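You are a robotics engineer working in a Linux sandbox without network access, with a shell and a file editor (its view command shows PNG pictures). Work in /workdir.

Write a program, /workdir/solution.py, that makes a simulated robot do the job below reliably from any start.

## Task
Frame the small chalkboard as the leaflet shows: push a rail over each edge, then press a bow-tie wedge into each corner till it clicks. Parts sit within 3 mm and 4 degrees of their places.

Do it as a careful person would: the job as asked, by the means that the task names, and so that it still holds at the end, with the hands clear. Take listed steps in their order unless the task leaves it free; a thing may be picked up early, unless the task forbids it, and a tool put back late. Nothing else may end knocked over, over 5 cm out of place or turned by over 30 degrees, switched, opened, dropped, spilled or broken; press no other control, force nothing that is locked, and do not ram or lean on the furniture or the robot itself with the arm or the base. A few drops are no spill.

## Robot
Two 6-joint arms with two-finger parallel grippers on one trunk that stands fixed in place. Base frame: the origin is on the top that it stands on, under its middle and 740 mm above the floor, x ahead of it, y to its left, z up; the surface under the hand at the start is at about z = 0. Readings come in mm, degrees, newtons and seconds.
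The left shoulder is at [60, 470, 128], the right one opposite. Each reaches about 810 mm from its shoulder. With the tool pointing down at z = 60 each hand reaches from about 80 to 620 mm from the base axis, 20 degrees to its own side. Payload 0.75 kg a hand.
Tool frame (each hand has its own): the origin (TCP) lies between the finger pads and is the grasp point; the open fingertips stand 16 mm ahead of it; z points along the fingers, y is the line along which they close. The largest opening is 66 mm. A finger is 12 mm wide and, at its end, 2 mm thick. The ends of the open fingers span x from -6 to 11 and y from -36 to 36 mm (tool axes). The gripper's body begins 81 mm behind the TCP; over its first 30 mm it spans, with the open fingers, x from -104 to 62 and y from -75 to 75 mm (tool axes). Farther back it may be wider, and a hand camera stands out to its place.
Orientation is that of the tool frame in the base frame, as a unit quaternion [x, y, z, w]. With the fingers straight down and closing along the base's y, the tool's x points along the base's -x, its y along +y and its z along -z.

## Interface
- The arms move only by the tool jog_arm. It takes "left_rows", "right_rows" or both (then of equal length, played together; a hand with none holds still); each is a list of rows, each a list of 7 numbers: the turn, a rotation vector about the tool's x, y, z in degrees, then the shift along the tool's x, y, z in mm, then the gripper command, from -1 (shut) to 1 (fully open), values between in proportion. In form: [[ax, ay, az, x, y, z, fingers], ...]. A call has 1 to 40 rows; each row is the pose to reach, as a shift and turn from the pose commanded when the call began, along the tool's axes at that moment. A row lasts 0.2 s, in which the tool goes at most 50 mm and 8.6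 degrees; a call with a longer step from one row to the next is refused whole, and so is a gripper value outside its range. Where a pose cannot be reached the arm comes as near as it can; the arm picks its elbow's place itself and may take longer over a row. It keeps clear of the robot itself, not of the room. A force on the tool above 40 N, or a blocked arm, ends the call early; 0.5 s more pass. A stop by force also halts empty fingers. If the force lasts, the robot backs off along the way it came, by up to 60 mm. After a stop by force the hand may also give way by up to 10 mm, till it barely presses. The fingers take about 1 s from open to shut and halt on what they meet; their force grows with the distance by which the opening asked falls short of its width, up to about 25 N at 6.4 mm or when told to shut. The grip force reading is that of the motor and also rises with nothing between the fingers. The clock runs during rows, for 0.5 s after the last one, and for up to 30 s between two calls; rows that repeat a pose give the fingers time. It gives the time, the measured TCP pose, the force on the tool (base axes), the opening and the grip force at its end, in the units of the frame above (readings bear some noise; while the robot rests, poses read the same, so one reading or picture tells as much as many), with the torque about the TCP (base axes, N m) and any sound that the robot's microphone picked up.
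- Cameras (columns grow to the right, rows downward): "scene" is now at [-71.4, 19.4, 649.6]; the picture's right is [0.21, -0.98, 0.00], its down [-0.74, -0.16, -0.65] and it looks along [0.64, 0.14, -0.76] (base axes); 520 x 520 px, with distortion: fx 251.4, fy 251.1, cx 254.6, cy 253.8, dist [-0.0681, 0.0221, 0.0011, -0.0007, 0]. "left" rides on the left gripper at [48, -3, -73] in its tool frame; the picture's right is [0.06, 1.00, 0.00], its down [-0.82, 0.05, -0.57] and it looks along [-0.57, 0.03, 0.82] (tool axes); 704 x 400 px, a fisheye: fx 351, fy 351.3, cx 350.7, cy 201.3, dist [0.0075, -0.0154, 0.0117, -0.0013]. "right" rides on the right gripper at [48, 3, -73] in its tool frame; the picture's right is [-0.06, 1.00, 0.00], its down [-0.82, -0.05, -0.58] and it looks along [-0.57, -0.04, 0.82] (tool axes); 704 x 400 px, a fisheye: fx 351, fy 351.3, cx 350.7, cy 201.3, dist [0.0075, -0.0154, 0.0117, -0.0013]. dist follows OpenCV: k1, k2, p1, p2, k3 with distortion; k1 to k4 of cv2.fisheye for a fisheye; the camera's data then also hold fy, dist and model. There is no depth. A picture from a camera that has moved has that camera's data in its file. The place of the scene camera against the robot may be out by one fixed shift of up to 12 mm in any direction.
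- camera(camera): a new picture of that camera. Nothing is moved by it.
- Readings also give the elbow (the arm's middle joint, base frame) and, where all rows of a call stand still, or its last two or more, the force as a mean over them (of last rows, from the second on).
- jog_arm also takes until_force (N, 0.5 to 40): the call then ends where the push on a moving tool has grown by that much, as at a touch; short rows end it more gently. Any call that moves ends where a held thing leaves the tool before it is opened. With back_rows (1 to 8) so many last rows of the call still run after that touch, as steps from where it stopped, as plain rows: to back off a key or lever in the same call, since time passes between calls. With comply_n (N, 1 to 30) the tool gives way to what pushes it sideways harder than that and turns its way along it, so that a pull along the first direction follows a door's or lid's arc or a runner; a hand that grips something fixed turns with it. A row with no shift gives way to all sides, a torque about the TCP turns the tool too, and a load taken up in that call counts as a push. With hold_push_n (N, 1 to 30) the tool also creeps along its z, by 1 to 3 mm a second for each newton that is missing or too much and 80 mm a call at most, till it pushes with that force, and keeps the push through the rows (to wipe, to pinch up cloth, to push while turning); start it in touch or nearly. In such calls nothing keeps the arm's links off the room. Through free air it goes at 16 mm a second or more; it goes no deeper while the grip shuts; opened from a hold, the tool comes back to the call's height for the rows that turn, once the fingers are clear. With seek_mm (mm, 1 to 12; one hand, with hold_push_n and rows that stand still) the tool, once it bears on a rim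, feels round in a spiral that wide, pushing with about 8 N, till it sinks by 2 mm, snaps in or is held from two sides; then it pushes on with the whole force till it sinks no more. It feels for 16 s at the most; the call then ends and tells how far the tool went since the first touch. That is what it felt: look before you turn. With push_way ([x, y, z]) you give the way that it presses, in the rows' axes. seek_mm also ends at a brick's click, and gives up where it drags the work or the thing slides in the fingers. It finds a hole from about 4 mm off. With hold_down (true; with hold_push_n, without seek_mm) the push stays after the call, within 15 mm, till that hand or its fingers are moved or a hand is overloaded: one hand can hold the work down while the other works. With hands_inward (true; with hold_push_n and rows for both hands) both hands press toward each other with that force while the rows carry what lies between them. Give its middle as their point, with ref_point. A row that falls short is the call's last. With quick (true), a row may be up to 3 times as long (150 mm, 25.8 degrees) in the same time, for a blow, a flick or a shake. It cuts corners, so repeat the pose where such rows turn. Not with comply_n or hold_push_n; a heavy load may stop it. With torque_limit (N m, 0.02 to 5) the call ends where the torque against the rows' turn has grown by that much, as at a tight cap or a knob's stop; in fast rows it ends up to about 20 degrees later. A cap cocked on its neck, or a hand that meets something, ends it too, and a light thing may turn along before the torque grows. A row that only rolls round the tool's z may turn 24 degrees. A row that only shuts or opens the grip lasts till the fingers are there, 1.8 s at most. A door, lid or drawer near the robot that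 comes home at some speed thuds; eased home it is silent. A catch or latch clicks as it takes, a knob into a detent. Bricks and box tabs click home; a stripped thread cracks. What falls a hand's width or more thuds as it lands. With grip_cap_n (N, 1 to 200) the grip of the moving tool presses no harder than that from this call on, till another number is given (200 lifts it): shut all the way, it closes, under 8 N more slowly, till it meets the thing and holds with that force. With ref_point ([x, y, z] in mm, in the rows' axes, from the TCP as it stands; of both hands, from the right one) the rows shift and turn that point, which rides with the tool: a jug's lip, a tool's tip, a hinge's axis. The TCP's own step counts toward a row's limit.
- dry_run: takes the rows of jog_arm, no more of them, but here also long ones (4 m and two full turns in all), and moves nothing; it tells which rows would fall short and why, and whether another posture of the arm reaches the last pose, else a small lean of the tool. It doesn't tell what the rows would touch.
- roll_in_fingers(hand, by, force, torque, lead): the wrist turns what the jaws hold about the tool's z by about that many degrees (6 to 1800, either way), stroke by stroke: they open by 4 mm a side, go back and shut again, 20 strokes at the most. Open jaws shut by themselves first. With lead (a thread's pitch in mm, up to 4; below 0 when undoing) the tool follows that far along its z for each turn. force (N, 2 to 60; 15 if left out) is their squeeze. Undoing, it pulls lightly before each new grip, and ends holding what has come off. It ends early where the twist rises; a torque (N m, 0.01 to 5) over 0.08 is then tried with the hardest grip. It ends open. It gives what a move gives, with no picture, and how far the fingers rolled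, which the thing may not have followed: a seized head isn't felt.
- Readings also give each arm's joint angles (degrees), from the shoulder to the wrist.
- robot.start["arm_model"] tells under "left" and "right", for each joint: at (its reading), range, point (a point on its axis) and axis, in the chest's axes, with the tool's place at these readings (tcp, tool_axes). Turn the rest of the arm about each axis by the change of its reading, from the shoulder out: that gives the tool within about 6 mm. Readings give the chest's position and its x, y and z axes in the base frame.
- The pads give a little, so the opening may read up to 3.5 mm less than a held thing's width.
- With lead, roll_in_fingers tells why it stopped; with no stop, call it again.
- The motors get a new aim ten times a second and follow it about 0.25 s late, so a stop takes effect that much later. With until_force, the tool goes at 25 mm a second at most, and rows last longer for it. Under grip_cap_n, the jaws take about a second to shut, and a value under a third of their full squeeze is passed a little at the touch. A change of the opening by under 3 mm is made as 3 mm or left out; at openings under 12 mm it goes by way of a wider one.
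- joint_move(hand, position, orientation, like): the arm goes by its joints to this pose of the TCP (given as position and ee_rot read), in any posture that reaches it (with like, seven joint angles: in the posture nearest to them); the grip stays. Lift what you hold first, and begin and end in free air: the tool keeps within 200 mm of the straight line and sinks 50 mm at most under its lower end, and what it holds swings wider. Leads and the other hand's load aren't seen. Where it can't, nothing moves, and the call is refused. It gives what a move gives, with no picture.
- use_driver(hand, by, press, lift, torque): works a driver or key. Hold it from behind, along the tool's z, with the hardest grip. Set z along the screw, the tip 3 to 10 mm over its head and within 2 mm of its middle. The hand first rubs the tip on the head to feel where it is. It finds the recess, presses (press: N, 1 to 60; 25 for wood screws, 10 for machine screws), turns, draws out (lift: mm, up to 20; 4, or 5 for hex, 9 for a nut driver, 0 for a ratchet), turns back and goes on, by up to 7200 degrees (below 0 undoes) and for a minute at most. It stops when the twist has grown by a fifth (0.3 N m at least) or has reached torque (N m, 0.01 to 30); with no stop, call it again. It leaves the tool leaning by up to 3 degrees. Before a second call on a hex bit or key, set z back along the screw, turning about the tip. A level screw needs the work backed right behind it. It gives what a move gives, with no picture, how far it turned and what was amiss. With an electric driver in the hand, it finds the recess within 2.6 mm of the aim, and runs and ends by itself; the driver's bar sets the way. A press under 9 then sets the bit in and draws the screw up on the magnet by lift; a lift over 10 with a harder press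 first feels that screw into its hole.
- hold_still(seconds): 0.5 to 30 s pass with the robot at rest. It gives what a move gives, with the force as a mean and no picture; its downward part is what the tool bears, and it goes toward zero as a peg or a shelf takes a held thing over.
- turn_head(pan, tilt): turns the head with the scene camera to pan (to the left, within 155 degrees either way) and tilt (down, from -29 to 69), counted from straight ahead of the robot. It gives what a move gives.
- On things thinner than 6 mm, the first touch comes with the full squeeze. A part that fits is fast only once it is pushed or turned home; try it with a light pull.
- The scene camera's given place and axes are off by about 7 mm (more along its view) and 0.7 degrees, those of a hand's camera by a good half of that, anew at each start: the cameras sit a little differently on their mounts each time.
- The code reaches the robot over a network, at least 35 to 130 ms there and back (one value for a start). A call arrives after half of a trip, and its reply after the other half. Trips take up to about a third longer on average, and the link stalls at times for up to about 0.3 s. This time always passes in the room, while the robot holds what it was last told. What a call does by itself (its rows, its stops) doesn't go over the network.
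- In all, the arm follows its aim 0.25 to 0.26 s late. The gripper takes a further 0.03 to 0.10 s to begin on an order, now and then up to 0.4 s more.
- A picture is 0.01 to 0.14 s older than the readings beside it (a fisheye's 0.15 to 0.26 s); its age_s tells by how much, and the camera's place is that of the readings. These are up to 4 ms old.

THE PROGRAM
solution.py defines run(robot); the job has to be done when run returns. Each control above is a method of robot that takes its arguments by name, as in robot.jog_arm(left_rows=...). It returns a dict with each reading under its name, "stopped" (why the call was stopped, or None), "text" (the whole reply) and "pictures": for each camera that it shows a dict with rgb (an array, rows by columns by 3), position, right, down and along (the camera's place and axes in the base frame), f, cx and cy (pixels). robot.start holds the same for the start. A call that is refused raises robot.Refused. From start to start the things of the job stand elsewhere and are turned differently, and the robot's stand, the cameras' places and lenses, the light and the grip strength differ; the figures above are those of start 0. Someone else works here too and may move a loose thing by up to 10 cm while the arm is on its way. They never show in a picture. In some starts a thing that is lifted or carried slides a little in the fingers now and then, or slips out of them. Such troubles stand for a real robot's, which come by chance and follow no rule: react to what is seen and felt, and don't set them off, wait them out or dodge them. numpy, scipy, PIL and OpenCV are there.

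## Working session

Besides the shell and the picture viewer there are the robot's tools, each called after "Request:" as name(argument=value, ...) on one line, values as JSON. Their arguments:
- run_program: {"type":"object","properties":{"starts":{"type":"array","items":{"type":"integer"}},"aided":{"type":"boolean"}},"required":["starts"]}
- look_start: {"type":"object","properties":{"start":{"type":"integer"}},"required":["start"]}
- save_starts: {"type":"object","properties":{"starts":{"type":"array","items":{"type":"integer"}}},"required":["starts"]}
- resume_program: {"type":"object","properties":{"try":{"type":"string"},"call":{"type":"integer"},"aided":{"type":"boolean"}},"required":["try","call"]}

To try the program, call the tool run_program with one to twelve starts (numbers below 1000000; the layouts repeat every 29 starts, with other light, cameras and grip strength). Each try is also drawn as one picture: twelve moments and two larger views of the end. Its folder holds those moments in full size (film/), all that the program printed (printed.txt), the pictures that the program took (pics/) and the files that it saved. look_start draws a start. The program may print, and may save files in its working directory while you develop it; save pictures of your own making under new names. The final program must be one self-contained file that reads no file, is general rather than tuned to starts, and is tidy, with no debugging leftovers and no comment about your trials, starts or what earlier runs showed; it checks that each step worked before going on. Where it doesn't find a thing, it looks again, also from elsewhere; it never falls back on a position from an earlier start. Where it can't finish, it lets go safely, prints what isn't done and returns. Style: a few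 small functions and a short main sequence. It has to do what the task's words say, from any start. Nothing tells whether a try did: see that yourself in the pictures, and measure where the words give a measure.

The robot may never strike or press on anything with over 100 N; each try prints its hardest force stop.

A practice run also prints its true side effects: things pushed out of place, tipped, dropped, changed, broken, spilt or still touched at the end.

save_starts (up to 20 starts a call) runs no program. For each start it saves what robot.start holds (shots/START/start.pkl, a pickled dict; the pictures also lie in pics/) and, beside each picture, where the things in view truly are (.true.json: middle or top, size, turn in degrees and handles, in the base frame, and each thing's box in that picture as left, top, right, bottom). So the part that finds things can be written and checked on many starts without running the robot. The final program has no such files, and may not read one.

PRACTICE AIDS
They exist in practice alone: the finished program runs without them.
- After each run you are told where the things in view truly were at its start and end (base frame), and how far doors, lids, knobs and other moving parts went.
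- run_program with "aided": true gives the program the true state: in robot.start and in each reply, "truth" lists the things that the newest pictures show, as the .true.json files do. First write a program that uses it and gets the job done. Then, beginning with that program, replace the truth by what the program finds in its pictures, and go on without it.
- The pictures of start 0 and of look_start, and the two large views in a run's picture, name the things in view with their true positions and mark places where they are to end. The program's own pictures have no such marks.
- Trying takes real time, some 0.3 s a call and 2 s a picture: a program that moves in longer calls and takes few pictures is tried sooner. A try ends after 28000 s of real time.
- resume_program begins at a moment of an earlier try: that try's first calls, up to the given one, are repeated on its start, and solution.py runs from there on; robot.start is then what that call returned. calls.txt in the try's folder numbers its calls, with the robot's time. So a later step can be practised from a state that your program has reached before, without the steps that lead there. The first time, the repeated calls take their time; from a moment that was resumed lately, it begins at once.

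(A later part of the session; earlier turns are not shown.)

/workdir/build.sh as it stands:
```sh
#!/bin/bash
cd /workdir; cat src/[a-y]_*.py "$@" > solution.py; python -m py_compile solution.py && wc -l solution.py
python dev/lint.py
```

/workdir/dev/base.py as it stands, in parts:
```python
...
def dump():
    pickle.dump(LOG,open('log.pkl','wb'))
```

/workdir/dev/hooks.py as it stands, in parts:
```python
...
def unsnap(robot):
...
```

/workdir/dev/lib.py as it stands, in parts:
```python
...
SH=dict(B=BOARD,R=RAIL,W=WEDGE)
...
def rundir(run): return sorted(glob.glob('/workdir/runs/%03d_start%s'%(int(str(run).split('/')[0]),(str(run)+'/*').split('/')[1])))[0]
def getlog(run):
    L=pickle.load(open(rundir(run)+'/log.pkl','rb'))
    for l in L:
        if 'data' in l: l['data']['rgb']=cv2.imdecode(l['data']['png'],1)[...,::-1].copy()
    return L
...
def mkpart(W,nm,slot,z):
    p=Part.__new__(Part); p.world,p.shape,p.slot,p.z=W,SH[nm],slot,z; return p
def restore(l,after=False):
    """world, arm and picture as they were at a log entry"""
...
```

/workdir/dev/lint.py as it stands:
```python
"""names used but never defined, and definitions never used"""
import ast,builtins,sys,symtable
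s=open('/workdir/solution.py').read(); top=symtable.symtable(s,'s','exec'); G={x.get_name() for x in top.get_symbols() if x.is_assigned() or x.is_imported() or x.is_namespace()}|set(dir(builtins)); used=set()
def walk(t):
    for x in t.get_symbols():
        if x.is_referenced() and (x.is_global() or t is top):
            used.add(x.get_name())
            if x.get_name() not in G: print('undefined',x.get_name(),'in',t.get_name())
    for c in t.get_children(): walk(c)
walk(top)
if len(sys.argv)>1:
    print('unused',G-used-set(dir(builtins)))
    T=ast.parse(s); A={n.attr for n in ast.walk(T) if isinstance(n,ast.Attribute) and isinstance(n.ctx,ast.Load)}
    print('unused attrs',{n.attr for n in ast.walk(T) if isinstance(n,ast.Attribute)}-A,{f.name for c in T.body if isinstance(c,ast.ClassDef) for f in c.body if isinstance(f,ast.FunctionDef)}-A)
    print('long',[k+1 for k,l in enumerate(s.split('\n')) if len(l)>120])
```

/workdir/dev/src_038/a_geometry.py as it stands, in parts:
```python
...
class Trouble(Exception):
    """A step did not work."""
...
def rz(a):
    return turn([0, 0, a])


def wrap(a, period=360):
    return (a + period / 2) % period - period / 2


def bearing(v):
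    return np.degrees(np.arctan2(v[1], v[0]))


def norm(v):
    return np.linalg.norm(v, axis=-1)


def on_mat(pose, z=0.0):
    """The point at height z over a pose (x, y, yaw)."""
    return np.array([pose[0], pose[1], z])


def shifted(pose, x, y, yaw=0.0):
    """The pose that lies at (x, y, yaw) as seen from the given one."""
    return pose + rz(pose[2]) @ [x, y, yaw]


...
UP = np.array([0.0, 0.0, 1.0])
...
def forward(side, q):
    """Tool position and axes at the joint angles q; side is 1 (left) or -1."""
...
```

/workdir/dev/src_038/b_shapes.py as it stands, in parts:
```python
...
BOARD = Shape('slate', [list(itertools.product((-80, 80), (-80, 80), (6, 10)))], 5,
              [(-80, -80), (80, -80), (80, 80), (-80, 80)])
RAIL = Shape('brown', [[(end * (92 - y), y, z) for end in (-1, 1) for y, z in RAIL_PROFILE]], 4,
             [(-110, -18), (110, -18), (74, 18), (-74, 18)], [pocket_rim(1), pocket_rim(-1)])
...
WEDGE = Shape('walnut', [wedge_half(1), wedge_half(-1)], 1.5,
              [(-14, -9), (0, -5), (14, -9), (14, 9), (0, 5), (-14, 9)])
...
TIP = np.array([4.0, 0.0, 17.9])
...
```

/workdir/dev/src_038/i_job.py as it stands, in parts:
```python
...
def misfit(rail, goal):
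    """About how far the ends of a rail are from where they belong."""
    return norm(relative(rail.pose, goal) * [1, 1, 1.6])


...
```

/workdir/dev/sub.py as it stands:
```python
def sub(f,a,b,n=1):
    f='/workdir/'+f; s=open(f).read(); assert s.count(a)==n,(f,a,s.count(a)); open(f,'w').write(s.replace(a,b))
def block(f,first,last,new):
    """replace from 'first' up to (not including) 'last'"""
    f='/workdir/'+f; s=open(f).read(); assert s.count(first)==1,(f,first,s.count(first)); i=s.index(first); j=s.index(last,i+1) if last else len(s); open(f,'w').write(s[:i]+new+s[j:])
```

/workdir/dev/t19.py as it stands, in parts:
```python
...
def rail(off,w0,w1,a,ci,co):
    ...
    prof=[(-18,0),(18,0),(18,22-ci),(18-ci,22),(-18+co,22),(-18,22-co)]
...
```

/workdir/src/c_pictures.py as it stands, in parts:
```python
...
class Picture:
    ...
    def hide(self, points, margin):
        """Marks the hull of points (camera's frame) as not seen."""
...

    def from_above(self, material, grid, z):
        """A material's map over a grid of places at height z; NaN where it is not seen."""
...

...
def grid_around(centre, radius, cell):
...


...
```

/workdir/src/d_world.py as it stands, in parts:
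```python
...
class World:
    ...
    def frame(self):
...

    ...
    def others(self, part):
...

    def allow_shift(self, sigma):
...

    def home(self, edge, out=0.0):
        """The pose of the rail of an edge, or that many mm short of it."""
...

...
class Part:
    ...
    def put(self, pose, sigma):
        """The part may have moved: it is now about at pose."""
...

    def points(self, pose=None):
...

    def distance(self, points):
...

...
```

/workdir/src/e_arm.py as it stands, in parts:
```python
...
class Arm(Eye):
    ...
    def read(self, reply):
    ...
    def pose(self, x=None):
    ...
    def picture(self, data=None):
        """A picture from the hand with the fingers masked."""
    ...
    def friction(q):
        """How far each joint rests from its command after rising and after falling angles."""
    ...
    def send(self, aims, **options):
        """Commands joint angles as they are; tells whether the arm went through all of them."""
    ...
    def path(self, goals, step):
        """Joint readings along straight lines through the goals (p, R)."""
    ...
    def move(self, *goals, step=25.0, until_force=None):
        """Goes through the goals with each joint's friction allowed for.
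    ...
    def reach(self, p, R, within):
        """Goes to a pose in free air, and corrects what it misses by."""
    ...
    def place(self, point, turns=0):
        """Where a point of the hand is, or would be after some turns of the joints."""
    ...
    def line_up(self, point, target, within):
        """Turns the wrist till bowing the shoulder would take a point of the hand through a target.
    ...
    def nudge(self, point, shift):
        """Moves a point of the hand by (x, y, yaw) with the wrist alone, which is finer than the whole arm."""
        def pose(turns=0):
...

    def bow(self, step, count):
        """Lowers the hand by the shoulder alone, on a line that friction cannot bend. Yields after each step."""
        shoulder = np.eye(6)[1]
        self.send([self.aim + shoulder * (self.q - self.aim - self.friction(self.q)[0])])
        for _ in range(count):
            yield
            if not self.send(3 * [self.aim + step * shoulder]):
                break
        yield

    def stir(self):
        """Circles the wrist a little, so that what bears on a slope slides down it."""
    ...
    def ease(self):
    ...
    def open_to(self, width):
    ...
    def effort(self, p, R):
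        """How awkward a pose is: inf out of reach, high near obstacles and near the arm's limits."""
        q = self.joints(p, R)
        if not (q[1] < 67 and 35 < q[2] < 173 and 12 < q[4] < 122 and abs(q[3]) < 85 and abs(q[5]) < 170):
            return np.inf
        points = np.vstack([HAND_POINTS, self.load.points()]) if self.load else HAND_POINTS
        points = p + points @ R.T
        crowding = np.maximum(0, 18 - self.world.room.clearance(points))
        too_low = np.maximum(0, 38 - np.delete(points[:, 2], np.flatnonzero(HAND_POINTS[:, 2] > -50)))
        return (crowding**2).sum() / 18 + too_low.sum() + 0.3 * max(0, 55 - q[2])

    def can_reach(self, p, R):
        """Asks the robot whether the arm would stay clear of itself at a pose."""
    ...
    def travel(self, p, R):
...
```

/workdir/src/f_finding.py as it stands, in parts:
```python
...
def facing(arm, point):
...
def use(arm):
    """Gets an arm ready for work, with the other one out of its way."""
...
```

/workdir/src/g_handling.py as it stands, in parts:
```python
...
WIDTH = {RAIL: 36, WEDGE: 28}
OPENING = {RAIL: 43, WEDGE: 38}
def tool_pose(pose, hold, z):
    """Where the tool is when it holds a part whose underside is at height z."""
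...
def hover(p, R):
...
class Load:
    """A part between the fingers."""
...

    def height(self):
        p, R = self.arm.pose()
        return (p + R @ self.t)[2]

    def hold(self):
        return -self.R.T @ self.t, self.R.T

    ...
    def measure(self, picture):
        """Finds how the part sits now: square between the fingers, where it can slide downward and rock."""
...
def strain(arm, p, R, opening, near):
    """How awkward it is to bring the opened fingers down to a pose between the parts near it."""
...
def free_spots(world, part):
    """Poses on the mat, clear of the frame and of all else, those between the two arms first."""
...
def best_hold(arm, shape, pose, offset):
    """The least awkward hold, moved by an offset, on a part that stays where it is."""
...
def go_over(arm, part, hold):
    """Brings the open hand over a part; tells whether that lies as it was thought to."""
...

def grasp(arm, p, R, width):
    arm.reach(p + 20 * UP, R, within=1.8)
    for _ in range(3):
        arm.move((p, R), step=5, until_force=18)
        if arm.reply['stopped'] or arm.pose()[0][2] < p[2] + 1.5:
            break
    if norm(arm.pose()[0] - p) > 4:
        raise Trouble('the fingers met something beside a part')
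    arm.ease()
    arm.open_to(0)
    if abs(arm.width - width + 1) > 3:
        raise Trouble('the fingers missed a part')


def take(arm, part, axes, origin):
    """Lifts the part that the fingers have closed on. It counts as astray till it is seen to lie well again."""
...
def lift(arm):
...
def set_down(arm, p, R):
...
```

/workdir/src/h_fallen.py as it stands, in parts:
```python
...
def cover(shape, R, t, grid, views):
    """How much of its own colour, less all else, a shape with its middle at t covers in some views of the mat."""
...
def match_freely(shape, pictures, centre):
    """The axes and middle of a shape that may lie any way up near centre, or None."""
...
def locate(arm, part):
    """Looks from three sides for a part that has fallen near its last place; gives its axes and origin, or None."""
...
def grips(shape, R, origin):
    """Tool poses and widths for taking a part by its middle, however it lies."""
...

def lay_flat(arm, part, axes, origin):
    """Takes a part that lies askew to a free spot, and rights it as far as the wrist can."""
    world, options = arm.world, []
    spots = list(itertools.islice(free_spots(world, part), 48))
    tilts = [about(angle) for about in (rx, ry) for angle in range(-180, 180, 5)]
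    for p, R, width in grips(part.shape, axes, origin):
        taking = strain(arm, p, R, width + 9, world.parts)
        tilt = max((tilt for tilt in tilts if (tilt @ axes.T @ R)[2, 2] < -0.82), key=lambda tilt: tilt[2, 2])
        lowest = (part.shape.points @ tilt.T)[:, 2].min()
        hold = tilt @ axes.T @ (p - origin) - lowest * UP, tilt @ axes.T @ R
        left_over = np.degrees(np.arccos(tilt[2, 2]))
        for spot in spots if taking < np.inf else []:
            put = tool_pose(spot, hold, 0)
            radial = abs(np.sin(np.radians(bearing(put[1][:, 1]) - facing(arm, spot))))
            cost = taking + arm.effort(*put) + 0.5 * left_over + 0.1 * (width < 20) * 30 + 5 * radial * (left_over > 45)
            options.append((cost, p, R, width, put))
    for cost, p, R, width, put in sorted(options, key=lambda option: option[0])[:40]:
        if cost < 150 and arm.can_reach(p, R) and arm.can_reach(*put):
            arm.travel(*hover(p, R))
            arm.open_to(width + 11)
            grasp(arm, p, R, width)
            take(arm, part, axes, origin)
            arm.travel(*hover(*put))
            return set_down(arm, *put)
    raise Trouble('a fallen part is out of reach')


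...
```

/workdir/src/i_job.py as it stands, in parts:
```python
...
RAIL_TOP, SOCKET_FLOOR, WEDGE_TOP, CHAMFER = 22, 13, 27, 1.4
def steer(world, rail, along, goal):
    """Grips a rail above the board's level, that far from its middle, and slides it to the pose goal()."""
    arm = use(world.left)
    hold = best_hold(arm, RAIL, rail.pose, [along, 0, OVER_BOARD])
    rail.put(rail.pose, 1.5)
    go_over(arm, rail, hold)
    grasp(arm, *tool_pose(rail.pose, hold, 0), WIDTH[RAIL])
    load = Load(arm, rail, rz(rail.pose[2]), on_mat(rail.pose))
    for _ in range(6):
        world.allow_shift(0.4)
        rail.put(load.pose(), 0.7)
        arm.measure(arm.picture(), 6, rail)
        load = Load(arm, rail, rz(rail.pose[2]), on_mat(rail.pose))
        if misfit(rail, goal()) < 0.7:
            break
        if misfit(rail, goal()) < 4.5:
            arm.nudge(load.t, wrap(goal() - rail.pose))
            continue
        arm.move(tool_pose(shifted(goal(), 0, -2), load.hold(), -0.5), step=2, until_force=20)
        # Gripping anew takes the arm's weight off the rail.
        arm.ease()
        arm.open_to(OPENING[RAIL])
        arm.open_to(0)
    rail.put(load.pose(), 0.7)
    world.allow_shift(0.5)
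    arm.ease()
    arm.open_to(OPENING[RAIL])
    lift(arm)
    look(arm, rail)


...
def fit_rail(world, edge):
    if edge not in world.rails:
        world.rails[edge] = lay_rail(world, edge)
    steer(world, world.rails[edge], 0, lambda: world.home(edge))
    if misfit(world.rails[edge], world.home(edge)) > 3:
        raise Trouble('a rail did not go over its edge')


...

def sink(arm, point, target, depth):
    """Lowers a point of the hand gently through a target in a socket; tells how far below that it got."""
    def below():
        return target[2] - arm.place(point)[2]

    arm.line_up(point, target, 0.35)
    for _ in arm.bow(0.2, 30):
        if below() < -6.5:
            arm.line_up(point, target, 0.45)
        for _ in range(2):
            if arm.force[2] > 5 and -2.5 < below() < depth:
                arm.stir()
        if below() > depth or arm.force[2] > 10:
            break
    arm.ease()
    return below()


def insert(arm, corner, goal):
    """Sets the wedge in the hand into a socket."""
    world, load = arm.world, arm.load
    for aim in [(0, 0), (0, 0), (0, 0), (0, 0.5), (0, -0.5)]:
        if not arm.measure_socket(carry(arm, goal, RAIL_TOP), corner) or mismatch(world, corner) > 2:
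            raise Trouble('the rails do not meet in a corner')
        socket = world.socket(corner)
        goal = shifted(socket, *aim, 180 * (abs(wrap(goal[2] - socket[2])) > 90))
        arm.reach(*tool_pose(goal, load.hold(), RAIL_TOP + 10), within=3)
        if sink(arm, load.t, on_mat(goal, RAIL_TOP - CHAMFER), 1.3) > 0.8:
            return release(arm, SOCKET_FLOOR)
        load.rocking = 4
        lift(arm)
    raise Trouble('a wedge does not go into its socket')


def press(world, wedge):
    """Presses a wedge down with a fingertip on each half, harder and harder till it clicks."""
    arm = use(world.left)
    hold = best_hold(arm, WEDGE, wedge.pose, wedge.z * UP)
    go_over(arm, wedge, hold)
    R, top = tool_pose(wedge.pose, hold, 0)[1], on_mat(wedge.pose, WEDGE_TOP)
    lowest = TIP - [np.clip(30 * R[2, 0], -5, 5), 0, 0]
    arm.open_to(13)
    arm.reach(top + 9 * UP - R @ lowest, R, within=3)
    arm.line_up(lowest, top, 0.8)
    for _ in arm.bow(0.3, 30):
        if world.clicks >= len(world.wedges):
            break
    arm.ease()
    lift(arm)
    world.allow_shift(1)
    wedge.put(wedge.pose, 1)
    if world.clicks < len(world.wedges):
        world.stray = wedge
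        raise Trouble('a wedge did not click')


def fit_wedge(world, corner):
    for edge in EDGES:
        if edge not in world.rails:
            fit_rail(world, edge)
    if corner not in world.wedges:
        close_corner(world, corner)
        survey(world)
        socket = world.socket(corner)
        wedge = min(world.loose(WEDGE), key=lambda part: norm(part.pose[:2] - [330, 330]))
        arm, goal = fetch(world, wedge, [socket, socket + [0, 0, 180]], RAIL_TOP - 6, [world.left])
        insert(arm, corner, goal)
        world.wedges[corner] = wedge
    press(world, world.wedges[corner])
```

View /workdir/dev/m1.png

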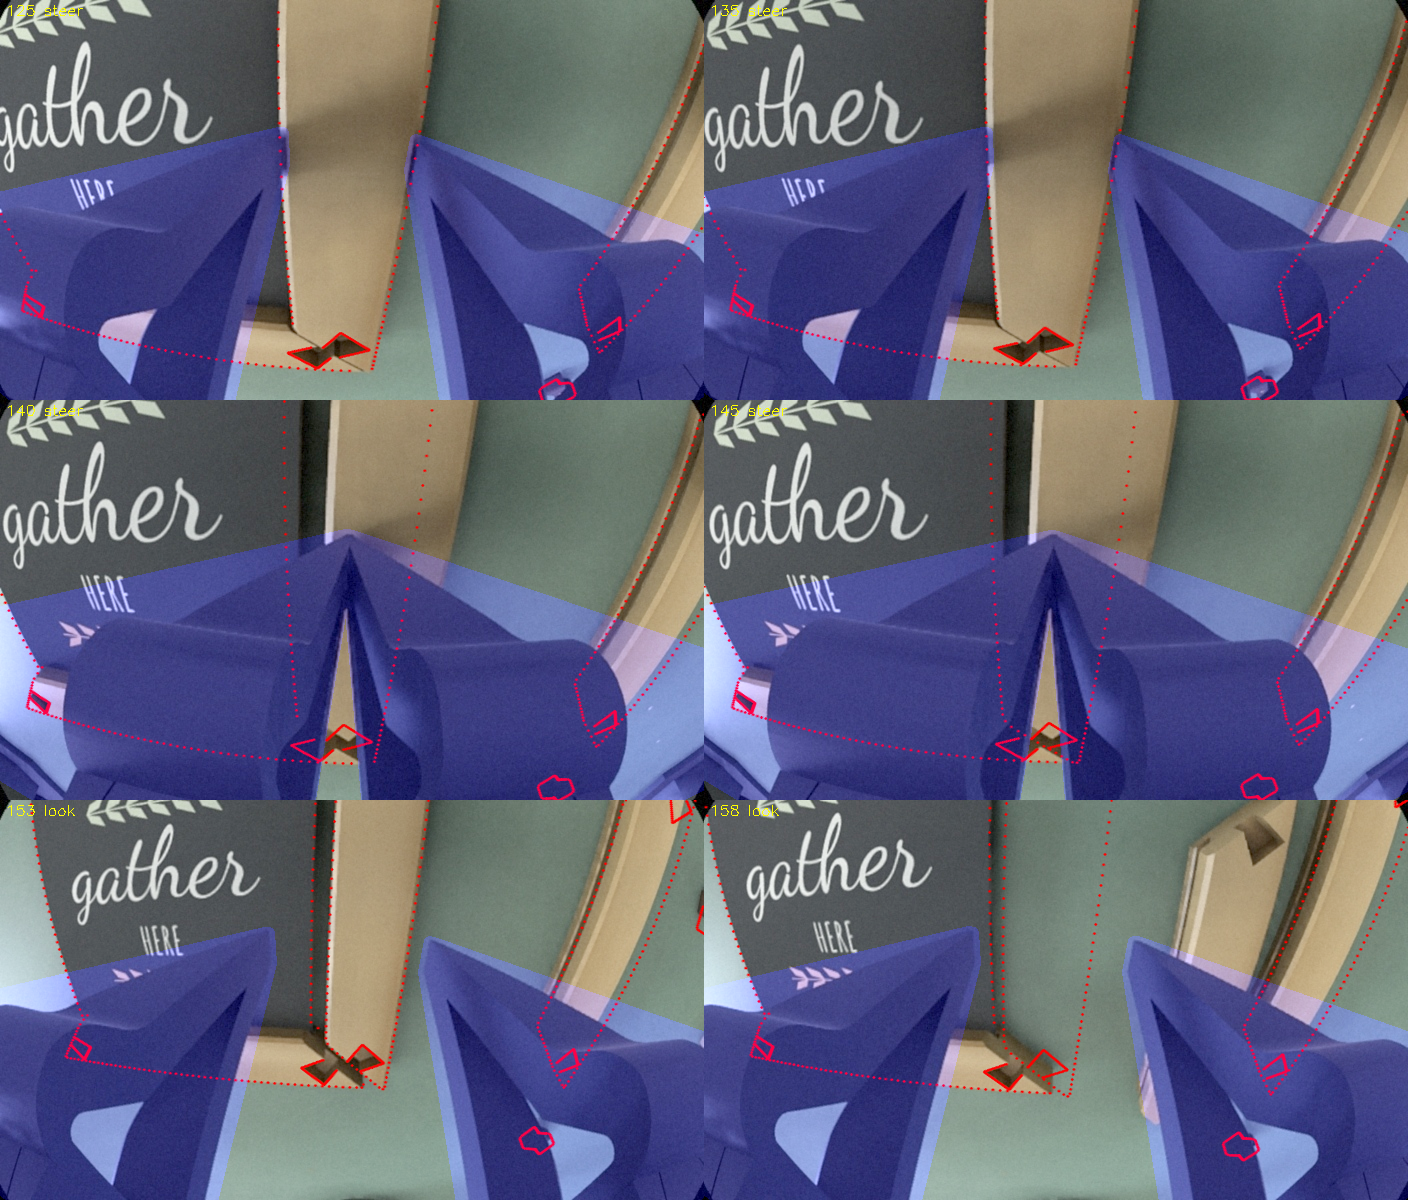

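```bash
cd /workdir; cp -r src dev/src_039; cat dev/sub.py; cat > /tmp/e1.py <<'EOF'
import sys; sys.path.insert(0,'/workdir/dev')
from sub import *
sub('e_arm.py','''    def bow(self, step, count):
        """Lowers the hand by the shoulder alone, on a line that friction cannot bend. Yields after each step."""
        shoulder = np.eye(6)[1]
        self.send([self.aim + shoulder * (self.q - self.aim - self.friction(self.q)[0])])
        for _ in range(count):
            yield
            if not self.send(3 * [self.aim + step * shoulder]):
''','''    def poise(self):
        """Sets the shoulder's command so that the hand is just about to sink."""
        self.send([self.aim + np.eye(6)[1] * (self.q - self.aim - self.friction(self.q)[0])])

    def bow(self, step, count):
        """Lowers the hand by the shoulder alone, on a line that friction cannot bend. Yields after each step."""
        self.poise()
        for _ in range(count):
            yield
            if not self.send(3 * [self.aim + step * np.eye(6)[1]]):
''')
sub('g_handling.py','''def grasp(arm, p, R, width):
''','''def clasp(arm, width):
    arm.open_to(0)
    if abs(arm.width - width + 1) > 3:
        raise Trouble('the fingers missed a part')


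def grasp(arm, p, R, width):
''')
sub('g_handling.py','''    arm.ease()
    arm.open_to(0)
    if abs(arm.width - width + 1) > 3:
        raise Trouble('the fingers missed a part')
''','''    arm.ease()
    clasp(arm, width)
''')
sub('i_job.py','''    load = Load(arm, rail, rz(rail.pose[2]), on_mat(rail.pose))
    for _ in range(6):
''','''    load, beyond = Load(arm, rail, rz(rail.pose[2]), on_mat(rail.pose)), [-2, 1, 4]
    for _ in range(6):
''')
sub('i_job.py','''        arm.measure(arm.picture(), 6, rail)
        load = Load(arm, rail, rz(rail.pose[2]), on_mat(rail.pose))
        if misfit(rail, goal()) < 0.7:
            break
''','''        seen = arm.measure(arm.picture(), 6, rail)
        load = Load(arm, rail, rz(rail.pose[2]), on_mat(rail.pose))
        if not seen or misfit(rail, goal()) < 0.7:
            break
''')
sub('i_job.py','''            arm.nudge(load.t, wrap(goal() - rail.pose))
            continue
        arm.move(tool_pose(shifted(goal(), 0, -2), load.hold(), -0.5), step=2, until_force=20)
        # Gripping anew takes the arm's weight off the rail.
        arm.ease()
        arm.open_to(OPENING[RAIL])
        arm.open_to(0)
''','''            arm.nudge(load.t, wrap(goal() - rail.pose))
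        elif beyond:
            arm.move(tool_pose(shifted(goal(), 0, beyond.pop(0)), load.hold(), -0.5), step=2, until_force=20)
            # Gripping anew takes the arm's weight off the rail.
            arm.ease()
            arm.open_to(OPENING[RAIL])
            clasp(arm, WIDTH[RAIL])
''')
block('i_job.py','def sink(','    return below()','''def sink(arm, point, target):
    """Lowers a point of the hand gently through a target in a socket; tells how far below that it got."""
    def below():
        return target[2] - arm.place(point)[2]

    stirs = 4
    arm.line_up(point, target, 0.35)
    for _ in arm.bow(0.2, 30):
        if below() < -6.5:
            arm.line_up(point, target, 0.45)
        if stirs and arm.force[2] > 5 and -2.5 < below() < 1.8:
            arm.stir()
            stirs -= 1
        if below() > 1.8 or arm.force[2] > (10 if stirs else 5):
            break
    arm.poise()
    return below()
''')
sub('i_job.py','''[(0, 0), (0, 0), (0, 0), (0, 0.5), (0, -0.5)]:''','''0, 0, 0.8, -0.8, 0:''')
sub('i_job.py','''shifted(socket, *aim, 180''','''shifted(socket, 0, aim, 180''')
sub('i_job.py','''CHAMFER), 1.3) > 0.8''','''CHAMFER)) > 1''')
block('i_job.py','def press(',"        raise Trouble('a wedge did not click')",'''def press(world, corner):
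    """Presses a wedge down with a fingertip on each half, harder and harder; tells whether it has clicked."""
    arm, wedge = use(world.left), world.wedges[corner]
    hold = best_hold(arm, WEDGE, wedge.pose, wedge.z * UP)
    go_over(arm, wedge, hold)
    socket, R = world.socket(corner), tool_pose(wedge.pose, hold, 0)[1]
    # Under load the fingertips creep away from the shoulder.
    top = on_mat(socket, WEDGE_TOP) - 0.7 * rz(facing(arm, socket))[:, 0]
    lowest = TIP - [np.clip(30 * R[2, 0], -5, 5), 0, 0]
    arm.open_to(13)
    arm.reach(top + 9 * UP - R @ lowest, R, within=3)
    arm.line_up(lowest, top, 0.8)
    for _ in arm.bow(0.3, 40):
        if 8 < arm.force[2] < 20 and arm.place(lowest)[2] > WEDGE_TOP + 0.7:
            arm.stir()
        if world.clicks >= len(world.wedges):
            break
    arm.ease()
    lift(arm)
    world.allow_shift(1)
    wedge.put(wedge.pose, 1)
    return world.clicks >= len(world.wedges)
''')
sub('i_job.py','''        if edge not in world.rails:
            fit_rail(world, edge)
    if corner''','''        wedged = edge in world.wedges or (edge - 90) % 360 in world.wedges
        if edge not in world.rails or not wedged and misfit(world.rails[edge], world.home(edge)) > 7:
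            fit_rail(world, edge)
    if corner''')
sub('i_job.py','''    press(world, world.wedges[corner])
''','''    if not (press(world, corner) or press(world, corner)):
        world.stray = world.wedges[corner]
        raise Trouble('a wedge did not click')
''')
EOF
python /tmp/e1.py; sed -n '/^def sink/,/^def insert/p' src/i_job.py; cat dev/mksnap.sh dev/go1.py; grep -n "def " dev/lib.py
```

```text
def sub(f,a,b,n=1):
    f='/workdir/'+f; s=open(f).read(); assert s.count(a)==n,(f,a,s.count(a)); open(f,'w').write(s.replace(a,b))
def block(f,first,last,new):
    """replace from 'first' up to (not including) 'last'"""
    f='/workdir/'+f; s=open(f).read(); assert s.count(first)==1,(f,first,s.count(first)); i=s.index(first); j=s.index(last,i+1) if last else len(s); open(f,'w').write(s[:i]+new+s[j:])
def sink(arm, point, target, depth):
    """Lowers a point of the hand gently through a target in a socket; tells how far below that it got."""
    def below():
        return target[2] - arm.place(point)[2]

    arm.line_up(point, target, 0.35)
    for _ in arm.bow(0.2, 30):
        if below() < -6.5:
            arm.line_up(point, target, 0.45)
        for _ in range(2):
            if arm.force[2] > 5 and -2.5 < below() < depth:
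                arm.stir()
        if below() > depth or arm.force[2] > 10:
            break
    arm.ease()
    return below()


def insert(arm, corner, goal):
#!/bin/bash
echo "SNAP='$(base64 -w0 $1)'" > /workdir/dev/snap.py
def main(robot):
    world=unsnap(robot); attempt(world,globals()[world.step[0]],world.step[1])
5:def load(f):
8:    def __init__(s,start): s.start=start
9:def overlay(picture,things,sc=1,gamma=.7,base=None):
19:def seen(arm,parts,jit=np.zeros(6)):
23:def fit(*a):
26:def rundir(run): return sorted(glob.glob('/workdir/runs/%03d_start%s'%(int(str(run).split('/')[0]),(str(run)+'/*').split('/')[1])))[0]
27:def getlog(run):
32:def start(n): return pickle.load(open(f'/workdir/shots/{n}/start.pkl','rb'))
33:def mkpart(W,nm,slot,z):
35:def restore(l,after=False):
47:def unsnap(path):
50:        def persistent_load(s,k): return globals()[k[1]]Traceback (most recent call last):
  File "/tmp/e1.py", line 3, in <module>
    sub('e_arm.py','''    def bow(self, step, count):
    ~~~^^^^^^^^^^^^^^^^^^^^^^^^^^^^^^^^^^^^^^^^^^^^^^
            """Lowers the hand by the shoulder alone, on a line that friction cannot bend. Yields after each step."""
            ^^^^^^^^^^^^^^^^^^^^^^^^^^^^^^^^^^^^^^^^^^^^^^^^^^^^^^^^^^^^^^^^^^^^^^^^^^^^^^^^^^^^^^^^^^^^^^^^^^^^^^^^^
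    ...<14 lines>...
                if not self.send(3 * [self.aim + step * np.eye(6)[1]]):
                ^^^^^^^^^^^^^^^^^^^^^^^^^^^^^^^^^^^^^^^^^^^^^^^^^^^^^^^
    ''')
    ^^^^
  File "/workdir/dev/sub.py", line 2, in sub
    f='/workdir/'+f; s=open(f).read(); assert s.count(a)==n,(f,a,s.count(a)); open(f,'w').write(s.replace(a,b))
                       ~~~~^^^
FileNotFoundError: [Errno 2] No such file or directory: '/workdir/e_arm.py'
```

```bash
cd /workdir; sed -i "s/^sub('\([a-j]_\)/sub('src\/\1/; s/^block('\([a-j]_\)/block('src\/\1/" /tmp/e1.py
python - <<'EOF'
s=open('/tmp/e1.py').read()
s=s.replace("""'def sink(','    return below()',""","""'def sink(','\\n\\ndef insert(',""").replace('''\'def press(',"        raise Trouble('a wedge did not click')",''','''\'def press(','\\n\\ndef fit_wedge(',''')
open('/tmp/e1.py','w').write(s)
EOF
python /tmp/e1.py; sed -n '/^def sink/,$p' src/i_job.py; sed -n 26,60p dev/lib.py
```

```text
def sink(arm, point, target):
    """Lowers a point of the hand gently through a target in a socket; tells how far below that it got."""
    def below():
        return target[2] - arm.place(point)[2]

    stirs = 4
    arm.line_up(point, target, 0.35)
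    for _ in arm.bow(0.2, 30):
        if below() < -6.5:
            arm.line_up(point, target, 0.45)
        if stirs and arm.force[2] > 5 and -2.5 < below() < 1.8:
            arm.stir()
            stirs -= 1
        if below() > 1.8 or arm.force[2] > (10 if stirs else 5):
            break
    arm.poise()
    return below()


def insert(arm, corner, goal):
    """Sets the wedge in the hand into a socket."""
    world, load = arm.world, arm.load
    for aim in 0, 0, 0.8, -0.8, 0:
        if not arm.measure_socket(carry(arm, goal, RAIL_TOP), corner) or mismatch(world, corner) > 2:
            raise Trouble('the rails do not meet in a corner')
        socket = world.socket(corner)
        goal = shifted(socket, 0, aim, 180 * (abs(wrap(goal[2] - socket[2])) > 90))
        arm.reach(*tool_pose(goal, load.hold(), RAIL_TOP + 10), within=3)
        if sink(arm, load.t, on_mat(goal, RAIL_TOP - CHAMFER)) > 1:
            return release(arm, SOCKET_FLOOR)
        load.rocking = 4
        lift(arm)
    raise Trouble('a wedge does not go into its socket')


def press(world, corner):
    """Presses a wedge down with a fingertip on each half, harder and harder; tells whether it has clicked."""
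    arm, wedge = use(world.left), world.wedges[corner]
    hold = best_hold(arm, WEDGE, wedge.pose, wedge.z * UP)
    go_over(arm, wedge, hold)
    socket, R = world.socket(corner), tool_pose(wedge.pose, hold, 0)[1]
    # Under load the fingertips creep away from the shoulder.
    top = on_mat(socket, WEDGE_TOP) - 0.7 * rz(facing(arm, socket))[:, 0]
    lowest = TIP - [np.clip(30 * R[2, 0], -5, 5), 0, 0]
    arm.open_to(13)
    arm.reach(top + 9 * UP - R @ lowest, R, within=3)
    arm.line_up(lowest, top, 0.8)
    for _ in arm.bow(0.3, 40):
        if 8 < arm.force[2] < 20 and arm.place(lowest)[2] > WEDGE_TOP + 0.7:
            arm.stir()
        if world.clicks >= len(world.wedges):
            break
    arm.ease()
    lift(arm)
    world.allow_shift(1)
    wedge.put(wedge.pose, 1)
    return world.clicks >= len(world.wedges)


def fit_wedge(world, corner):
    for edge in EDGES:
        wedged = edge in world.wedges or (edge - 90) % 360 in world.wedges
        if edge not in world.rails or not wedged and misfit(world.rails[edge], world.home(edge)) > 7:
            fit_rail(world, edge)
    if corner not in world.wedges:
        close_corner(world, corner)
        survey(world)
        socket = world.socket(corner)
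        wedge = min(world.loose(WEDGE), key=lambda part: norm(part.pose[:2] - [330, 330]))
        arm, goal = fetch(world, wedge, [socket, socket + [0, 0, 180]], RAIL_TOP - 6, [world.left])
        insert(arm, corner, goal)
        world.wedges[corner] = wedge
    if not (press(world, corner) or press(world, corner)):
        world.stray = world.wedges[corner]
        raise Trouble('a wedge did not click')


def rundir(run): return sorted(glob.glob('/workdir/runs/%03d_start%s'%(int(str(run).split('/')[0]),(str(run)+'/*').split('/')[1])))[0]
def getlog(run):
    L=pickle.load(open(rundir(run)+'/log.pkl','rb'))
    for l in L:
        if 'data' in l: l['data']['rgb']=cv2.imdecode(l['data']['png'],1)[...,::-1].copy()
    return L
def start(n): return pickle.load(open(f'/workdir/shots/{n}/start.pkl','rb'))
def mkpart(W,nm,slot,z):
    p=Part.__new__(Part); p.world,p.shape,p.slot,p.z=W,SH[nm],slot,z; return p
def restore(l,after=False):
    """world, arm and picture as they were at a log entry"""
    W=World(FakeRobot(start(0))); A=getattr(W,l['arm']); A.read(l['reply'])
    P=Picture(l['data']); A.mount=A.mount[0],A.reading[1].T@P.R
    W.x=l['x'].copy(); W.cov=np.float64(l['cov']); parts=l['parts']; ld=l['load']; W.jit=np.zeros(6)
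    if after and 'x1' in l: W.x=l['x1'][:-6].copy(); parts=l['parts1']; W.jit=l['x1'][-6:]
    if after and 'load1' in l: ld=l['load1']
    W.parts=[mkpart(W,*p) for p in parts]
    W.board=[p for p in W.parts if p.shape is BOARD][0]
    if ld:
        A.load=Load.__new__(Load); A.load.arm,A.load.part,A.load.R,A.load.t=A,mkpart(W,ld[0],None,0),ld[1],ld[2]
    return W,A,A.picture(l['data'])
def unsnap(path):
    import io,zlib
    class U(pickle.Unpickler):
        def persistent_load(s,k): return globals()[k[1]]
    W,n=U(io.BytesIO(zlib.decompress(open(path,'rb').read()))).load(); W.room.free=np.float32(W.room.free); return W
```

```bash
cd /workdir; cat > dev/mid.py <<'EOF'
"""mid.py run/start snapcall call step arg [corner]: a snapshot at a picture call in mid step (writes dev/snap.py)"""
from lib import *
import io,zlib,base64
run,sc,call,step,arg=sys.argv[1],int(sys.argv[2]),int(sys.argv[3]),sys.argv[4],int(sys.argv[5])
W=unsnap(f'{rundir(run)}/{sc}.snap'); l=[l for l in getlog(run) if l['call']==call][0]
W.x,W.cov=l['x'].copy(),np.float64(l['cov']); old={p.slot.start:p for p in W.parts}; W.parts=[]
for nm,slot,z in l['parts']:
    p=old.get(slot.start) or mkpart(W,nm,slot,z); p.z=z; p.missed=False; W.parts.append(p)
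A=getattr(W,l['arm']); A.read({**l['reply'],'text':''})
s=[s for s in pickle.load(open(rundir(run)+'/snd.pkl','rb')) if s['call']<=call and s['arm']==l['arm']] if os.path.exists(rundir(run)+'/snd.pkl') else None
m=[m for m in pickle.load(open(rundir(run)+'/mov.pkl','rb')) if m['call']<=call and m['arm']==l['arm']][-1]
A.command=forward(A.side,np.float64(s[-1]['aims'][-1]) if s else m['cmd']); A.grip=A.width/33-1; A.holding=False
for c in map(int,sys.argv[6:]): W.wedges[c]=min((p for p in W.parts if p.shape is WEDGE),key=lambda p:norm((p.pose-W.socket(c))[:2]))
W.step=(step,arg); W.room.free=np.int8(W.room.free)
def enc(o):
    if isinstance(o,Shape): return ('shape',{BOARD:'BOARD',RAIL:'RAIL',WEDGE:'WEDGE'}[o])
    if isinstance(o,type) and o.__name__ in('World','Arm','Head','Part','Room','Load'): return ('shape',o.__name__)
class P(pickle.Pickler):
    def persistent_id(s,o): return enc(o)
b=io.BytesIO(); P(b,2).dump((W,call)); open('/workdir/dev/snap.py','w').write("SNAP='%s'\n"%base64.b64encode(zlib.compress(b.getvalue())).decode())
print(W.clicks,{c:w.pose for c,w in W.wedges.items()})
EOF
sed -i '1a import os' dev/lib.py; head -8 dev/lib.py; ./build.sh; cd dev; python mid.py 39/0 424 617 fit_wedge 0 0; cd ..; ./build.sh dev/hooks.py dev/snap.py dev/go1.py
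```

```text
import glob,json,pickle,os,sys
import os
for f in sorted(glob.glob('/workdir/src/[a-y]_*.py')): exec(compile(open(f).read(),f,'exec'))
np.set_printoptions(precision=2,suppress=True,linewidth=200)
SH=dict(B=BOARD,R=RAIL,W=WEDGE)
def load(f):
    j=json.load(open(f[:-4]+'.json')); j['rgb']=cv2.imread(f)[...,::-1].copy(); return j
class FakeRobot:
1536 solution.py
1 {270: array([276.67,  34.16, -44.11]), 0: array([455.34,  38.35,  46.09])}
1692 solution.py
undefined LAST in fit
undefined LAST in measure
undefined LAST in ms
undefined LAST in lm
```

Request:
resume_program(try="039_start0", call=617)

```text
start 0: the program ran to its end; ended at 1164 s after 21 calls; force stops 0; side effects: none; picture: runs/042_start0/film.png
truly, at the start (base frame, mm): grooved frame rail middle [298.0, 423.0, 11.0], turned 96.0 degrees; grooved frame rail middle [296.0, -28.0, 11.0], turned 172.0 degrees; grooved frame rail middle [292.0, -134.0, 11.0], turned 3.0 degrees; grooved frame rail middle [245.0, 272.0, 11.0], turned -3.0 degrees; bow-tie wedge middle [491.0, 461.0, 7.0], turned 8.0 degrees; bow-tie wedge middle [444.0, 324.0, 7.0], turned 124.0 degrees; bow-tie wedge middle [229.0, -227.0, 7.0], turned -60.0 degrees; bow-tie wedge middle [399.0, -242.0, 7.0], turned -50.0 degrees; small lettered chalkboard middle [360.0, 125.0, 8.0], turned -90.0 degrees; frame leaflet middle [605.0, 202.0, 133.0], turned -93.0 degrees; pumpkin rib middle [300.0, -349.0, 67.0], turned 90.0 degrees; pumpkin rib middle [365.0, -349.0, 67.0], turned 90.0 degrees; pumpkin rib middle [430.0, -349.0, 67.0], turned 90.0 degrees; lantern roof middle [285.0, 672.0, 34.0], turned -88.0 degrees
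truly, at the end (base frame, mm): grooved frame rail middle [359.0, 219.0, 11.0], turned -180.0 degrees; grooved frame rail middle [267.0, 126.0, 11.0], turned -90.0 degrees; grooved frame rail middle [360.0, 35.0, 11.0], turned 1.0 degrees; grooved frame rail middle [452.0, 128.0, 11.0], turned 90.0 degrees; bow-tie wedge middle [269.0, 36.0, 20.0], turned -90.0 degrees; bow-tie wedge middle [450.0, 38.0, 20.0], turned -180.0 degrees; bow-tie wedge middle [229.0, -227.0, 7.0], turned -60.0 degrees; bow-tie wedge middle [399.0, -242.0, 7.0], turned -50.0 degrees; small lettered chalkboard middle [359.0, 128.0, 8.0], turned -90.0 degrees; pumpkin rib middle [300.0, -349.0, 67.0], turned 90.0 degrees; frame leaflet middle [605.0, 202.0, 133.0], turned -93.0 degrees; pumpkin rib middle [365.0, -349.0, 67.0], turned 90.0 degrees; pumpkin rib middle [430.0, -349.0, 67.0], turned 90.0 degrees; slotted oak stand middle [365.0, -535.0, 64.0], turned -90.0 degrees; pumpkin leaflet middle [619.0, -535.0, 133.0], turned -90.0 degrees
cpu 0.769414799 calls 638 pics 1
```

```bash
cd /workdir; cat runs/042_start0/trace.txt | cut -c1-500; cat runs/042_start0/printed.txt
```

```text
617  SNAP 617
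617  fit_wedge  0
617    press  0
619      . move True z 85.7 miss [0.83 0.03 1.58] [-0.28 -0.23 -0.1 ] F [ 2.7 -3.   0.9]
620      look left W[455.34  38.35  46.09]
621        measure True [0.83 0.5 ] W[456.69  37.08  46.91] jit 0.16 0.04
621       -> True 0.2s
623      . move True z 55.2 miss [-0.58 -0.6   4.43] [-0.29 -0.18  0.06] F [-3.1  4.  -1.6]
625      . lined up 2 [-0.1 0.6 41.1]
636        #  ['heard: snap']
636      . bow [0.4 -0.2 40.4] F2 [-0.1 -0.6 38.5] F1 [-0.9 0.6 32.3] F-0 [-0.5 0.1 29.7] F-0 [0.0 0.3 26.4] F-1 [0.6 -0.2 26.3] F2 [0.7 -0.5 26.0] F4 [0.7 -0.6 25.8] F5 [0.9 -0.8 25.5] F16 [1.1 -1.0 25.6] F11 [1.1 -1.1 24.8] F11 n 11
638      . move True z 93.5 miss [ 0.32  0.22 -6.13] [ 0.43  0.38 -0.17] F [-0.8  0.6 -1.5]
cpu 0.769414799 calls 638 pics 1
```

```bash
cd /workdir/dev; cat > t38.py <<'EOF'
from lib import *
import re
def match2(shape,pictures,centre):
    size, rng = norm(shape.pieces).max(), np.random.default_rng(0)
    f=match_freely(shape,pictures,centre)
    if not f: return None
    R,t=f
    grid = grid_around(t, 2 * size + 25, 0.4 + size / 100)
    views = [(picture.p, np.nan_to_num(picture.from_above(shape.material, grid, 0) - 0.5)) for picture in pictures]
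    free=cover(shape,R,t,grid,views); tilt=np.degrees(np.arccos(abs(R[2,2]))); z=t[2]
    R=rz(bearing(R[:,0])); best=cover(shape,R,t,grid,views)
    for _ in range(600):
        step=0.3*rng.standard_cauchy(4).clip(-6,6)*(rng.random(4)<.5); g=R@rz(step[0]*100/size),t+R@(step[1:]*[size/10,1.5,1.5]); s=cover(shape,*g,grid,views)
        if s>best: best,(R,t)=s,g
    return 'tilt %.0f z %.1f flat z %.1f ratio %.3f score %.2f'%(tilt,z,t[2],best/free,free/cv2.contourArea(np.float32(shape.footprint)))
for d in sorted(glob.glob('/workdir/runs/03[5-9]_*')):
    if not os.path.exists(d+'/log.pkl'): continue
    T=open(d+'/trace.txt').read().split('\n'); run=d[15:17]+'/'+d.split('start')[1]; L=None
    for i,l in enumerate(T):
        w=l.split()
        if w[1:2]==['locate']:
            L=L or getlog(run); j=next(k for k in range(i,len(T)) if T[k].split()[1:2] in(['->'],['!!'])); c0,c1=int(w[0]),int(T[j].split()[0])
            shape=SH[w[3][0]]; pose=np.array(re.findall(r'\[([^\]]*)\]',l)[0].split(),float); pics=[]
            for e in L:
                if c0<e['call']<=c1 and e['tag']=='locate':
                    W,A,P=restore(e,True)
                    for o in W.parts:
                        if o.shape is shape: P.hide((o.points()-P.p)@P.R,2)
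                    pics.append(P)
            if len(pics)>1: print(run,c0,w[3][0],pose[:2].round(),match2(shape,pics,on_mat(pose,15)),flush=True)
EOF
python t38.py
```

```text
38/5 187 R [405. 326.] tilt 5 z 11.5 flat z 10.8 ratio 0.999 score 0.55
38/5 564 W [198. -10.] tilt 88 z 9.5 flat z 10.7 ratio 0.900 score 0.66
38/5 591 W [199. -13.] tilt 6 z 8.0 flat z 7.9 ratio 1.009 score 0.61
38/9 875 W [199. -42.] tilt 1 z 6.9 flat z 6.6 ratio 1.004 score 0.54
39/0 205 R [303. 424.] tilt 5 z 8.4 flat z 8.5 ratio 0.995 score 0.56
39/0 289 W [278.  32.] tilt 40 z 25.8 flat z 26.5 ratio 0.966 score 0.70
39/0 314 W [199. -12.] tilt 13 z 7.6 flat z 8.0 ratio 0.995 score 0.58
39/0 562 W [200. -14.] tilt 8 z 6.4 flat z 7.1 ratio 0.992 score 0.58
39/0 647 W [458.  37.] tilt 20 z 24.3 flat z 23.0 ratio 0.990 score 0.54
39/0 698 W [458.  37.] tilt 6 z 23.3 flat z 23.3 ratio 1.015 score 0.59
39/0 743 W [459.  35.] tilt 22 z 24.2 flat z 22.8 ratio 0.969 score 0.51
39/0 794 W [460.  35.] tilt 22 z 23.5 flat z 22.5 ratio 0.993 score 0.55
39/0 818 W [455.  33.] tilt 23 z 23.1 flat z 22.2 ratio 0.964 score 0.54
39/0 842 W [198. -12.] tilt 4 z 7.5 flat z 7.5 ratio 1.011 score 0.55
39/3 209 R [275. -24.] tilt 7 z 8.8 flat z 9.6 ratio 0.993 score 0.61
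39/3 242 R [276. -24.] tilt 10 z 9.1 flat z 9.3 ratio 0.994 score 0.61
39/3 275 R [276. -22.] tilt 9 z 10.4 flat z 9.6 ratio 1.004 score 0.60
39/3 308 R [277. -22.] tilt 8 z 9.5 flat z 8.6 ratio 1.005 score 0.60
39/4 292 R [439. 409.] tilt 11 z 8.5 flat z 10.5 ratio 0.983 score 0.58
39/4 691 W [ 180. -144.] tilt 26 z 2.8 flat z 2.8 ratio 0.905 score 0.34
39/4 719 W [197.  19.] tilt 15 z 4.9 flat z 4.2 ratio 0.967 score 0.49
39/6 206 R [203. 304.] tilt 7 z 9.8 flat z 8.7 ratio 0.998 score 0.57
39/6 305 R [358. 394.] tilt 11 z 8.4 flat z 9.2 ratio 0.987 score 0.60
39/6 327 R [358. 394.] tilt 6 z 7.8 flat z 8.6 ratio 0.988 score 0.60
```

```bash
cd /workdir; cat > /tmp/e2.py <<'EOF'
import sys; sys.path.insert(0,'/workdir/dev')
from sub import *
block('src/h_fallen.py','def lay_flat(',None,'''def puts(arm, part, t, M, spots):
    """The best few (cost, tool pose) for laying a part down that is held at (t, M) in its own frame."""
    tilts = [about(angle) for about in (rx, ry) for angle in range(-180, 180, 5)]
    tilt = max((tilt for tilt in tilts if (tilt @ M)[2, 2] < -0.82), key=lambda tilt: tilt[2, 2])
    hold = tilt @ t - (part.shape.points @ tilt.T)[:, 2].min() * UP, tilt @ M
    left_over, options = np.degrees(np.arccos(tilt[2, 2])), []
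    for spot in spots:
        put = tool_pose(spot, hold, 0)
        radial = abs(np.sin(np.radians(bearing(put[1][:, 1]) - facing(arm, spot))))
        options.append((arm.effort(*put) + 0.5 * left_over + 5 * radial * (left_over > 45), put))
    return sorted(options, key=lambda option: option[0])[:3]


def lay_flat(arm, part, axes, origin):
    """Takes a part that lies askew to a free spot, and rights it as far as the wrist can."""
    spots = list(itertools.islice(free_spots(arm.world, part), 48))
    options = [(cost + strain(arm, p, R, width + 9, arm.world.parts) + 3 * (width < 20), p, R, width, put)
               for p, R, width in grips(part.shape, axes, origin)
               for cost, put in puts(arm, part, axes.T @ (p - origin), axes.T @ R, spots)]
    for cost, p, R, width, put in sorted(options, key=lambda option: option[0]):
        if cost < 150 and arm.can_reach(p, R) and arm.can_reach(*put):
            arm.travel(*hover(p, R))
            arm.open_to(width + 11)
            grasp(arm, p, R, width)
            take(arm, part, axes, origin)
            arm.travel(*hover(*put))
            return set_down(arm, *put)
    raise Trouble('a fallen part is out of reach')


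def recover(world):
    """Finds the part that is astray and lays it flat on the mat, unless it sits in a socket."""
    part = world.stray
    world.wedges = {corner: wedge for corner, wedge in world.wedges.items() if wedge is not part}
    for _ in range(6):
        world.parts, part.z = world.others(part), 0.0
        world.allow_shift(2)
        for arm in [world.left, world.right][::1 if part.pose[1] > -30 else -1]:
            found = locate(use(arm), part)
            if found:
                break
        else:
            world.stray = None
            return
        axes, origin = found
        pose = np.append((origin + axes @ part.shape.middle)[:2], bearing(axes[:, 0]))
        sockets = [c for c in world.rails if len(world.rails) == 4 and norm((pose - world.socket(c))[:2]) < 3.5]
        # A part with nothing to lean on cannot lie at a slant.
        alone = not part.missed and all(other.distance(part.points(pose)).min() > 5 for other in world.parts)
        if axes[2, 2] > 0.8 if alone else axes[2, 2] > 0.975 and origin[2] < (RAIL_TOP - 2 if sockets else 3.5):
            part.put(pose, 3)
            part.z, world.stray = SOCKET_FLOOR * bool(sockets), None
            world.wedges.update({corner: part for corner in sockets})
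            return
        lay_flat(arm, part, axes, origin)
    raise Trouble('a fallen part could not be laid flat')


''')
sub('src/e_arm.py','0.3 * max(0, 55 - q[2])','0.4 * max(0, 58 - q[2])')
EOF
python /tmp/e2.py; tail -c 300 dev/src_039/h_fallen.py | cat -A | tail -4; ./build.sh dev/hooks.py; python dev/lint.py 1 | head
```

```text
        lay_flat(arm, part, axes, origin)$
    raise Trouble('a fallen part could not be laid flat')$
$
$
1694 solution.py
undefined LAST in fit
undefined LAST in measure
undefined LAST in ms
undefined LAST in lm
undefined SNAP in unsnap
undefined LAST in fit
undefined LAST in measure
undefined LAST in ms
undefined LAST in lm
undefined SNAP in unsnap
unused {'RAIL_PROFILE', 'go_on', 'WORLD', 'run', 'truth'}
unused attrs set() {'__getattr__', 'height', '__init__'}
long [1556, 1557, 1565, 1567, 1585, 1588, 1592, 1593, 1595, 1599, 1604, 1605, 1612, 1616, 1634, 1643, 1656, 1668, 1694]
```

```bash
cd /workdir; cat > /tmp/e3.py <<'EOF'
import sys; sys.path.insert(0,'/workdir/dev')
from sub import *
sub('src/e_arm.py','0.4 * max(0, 58 - q[2])','0.3 * max(0, 55 - q[2])')
block('src/g_handling.py','    def height(self):','    def hold(self):','')
EOF
python /tmp/e3.py; ./build.sh dev/hooks.py
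```

```text
1690 solution.py
undefined LAST in fit
undefined LAST in measure
undefined LAST in ms
undefined LAST in lm
undefined SNAP in unsnap
```

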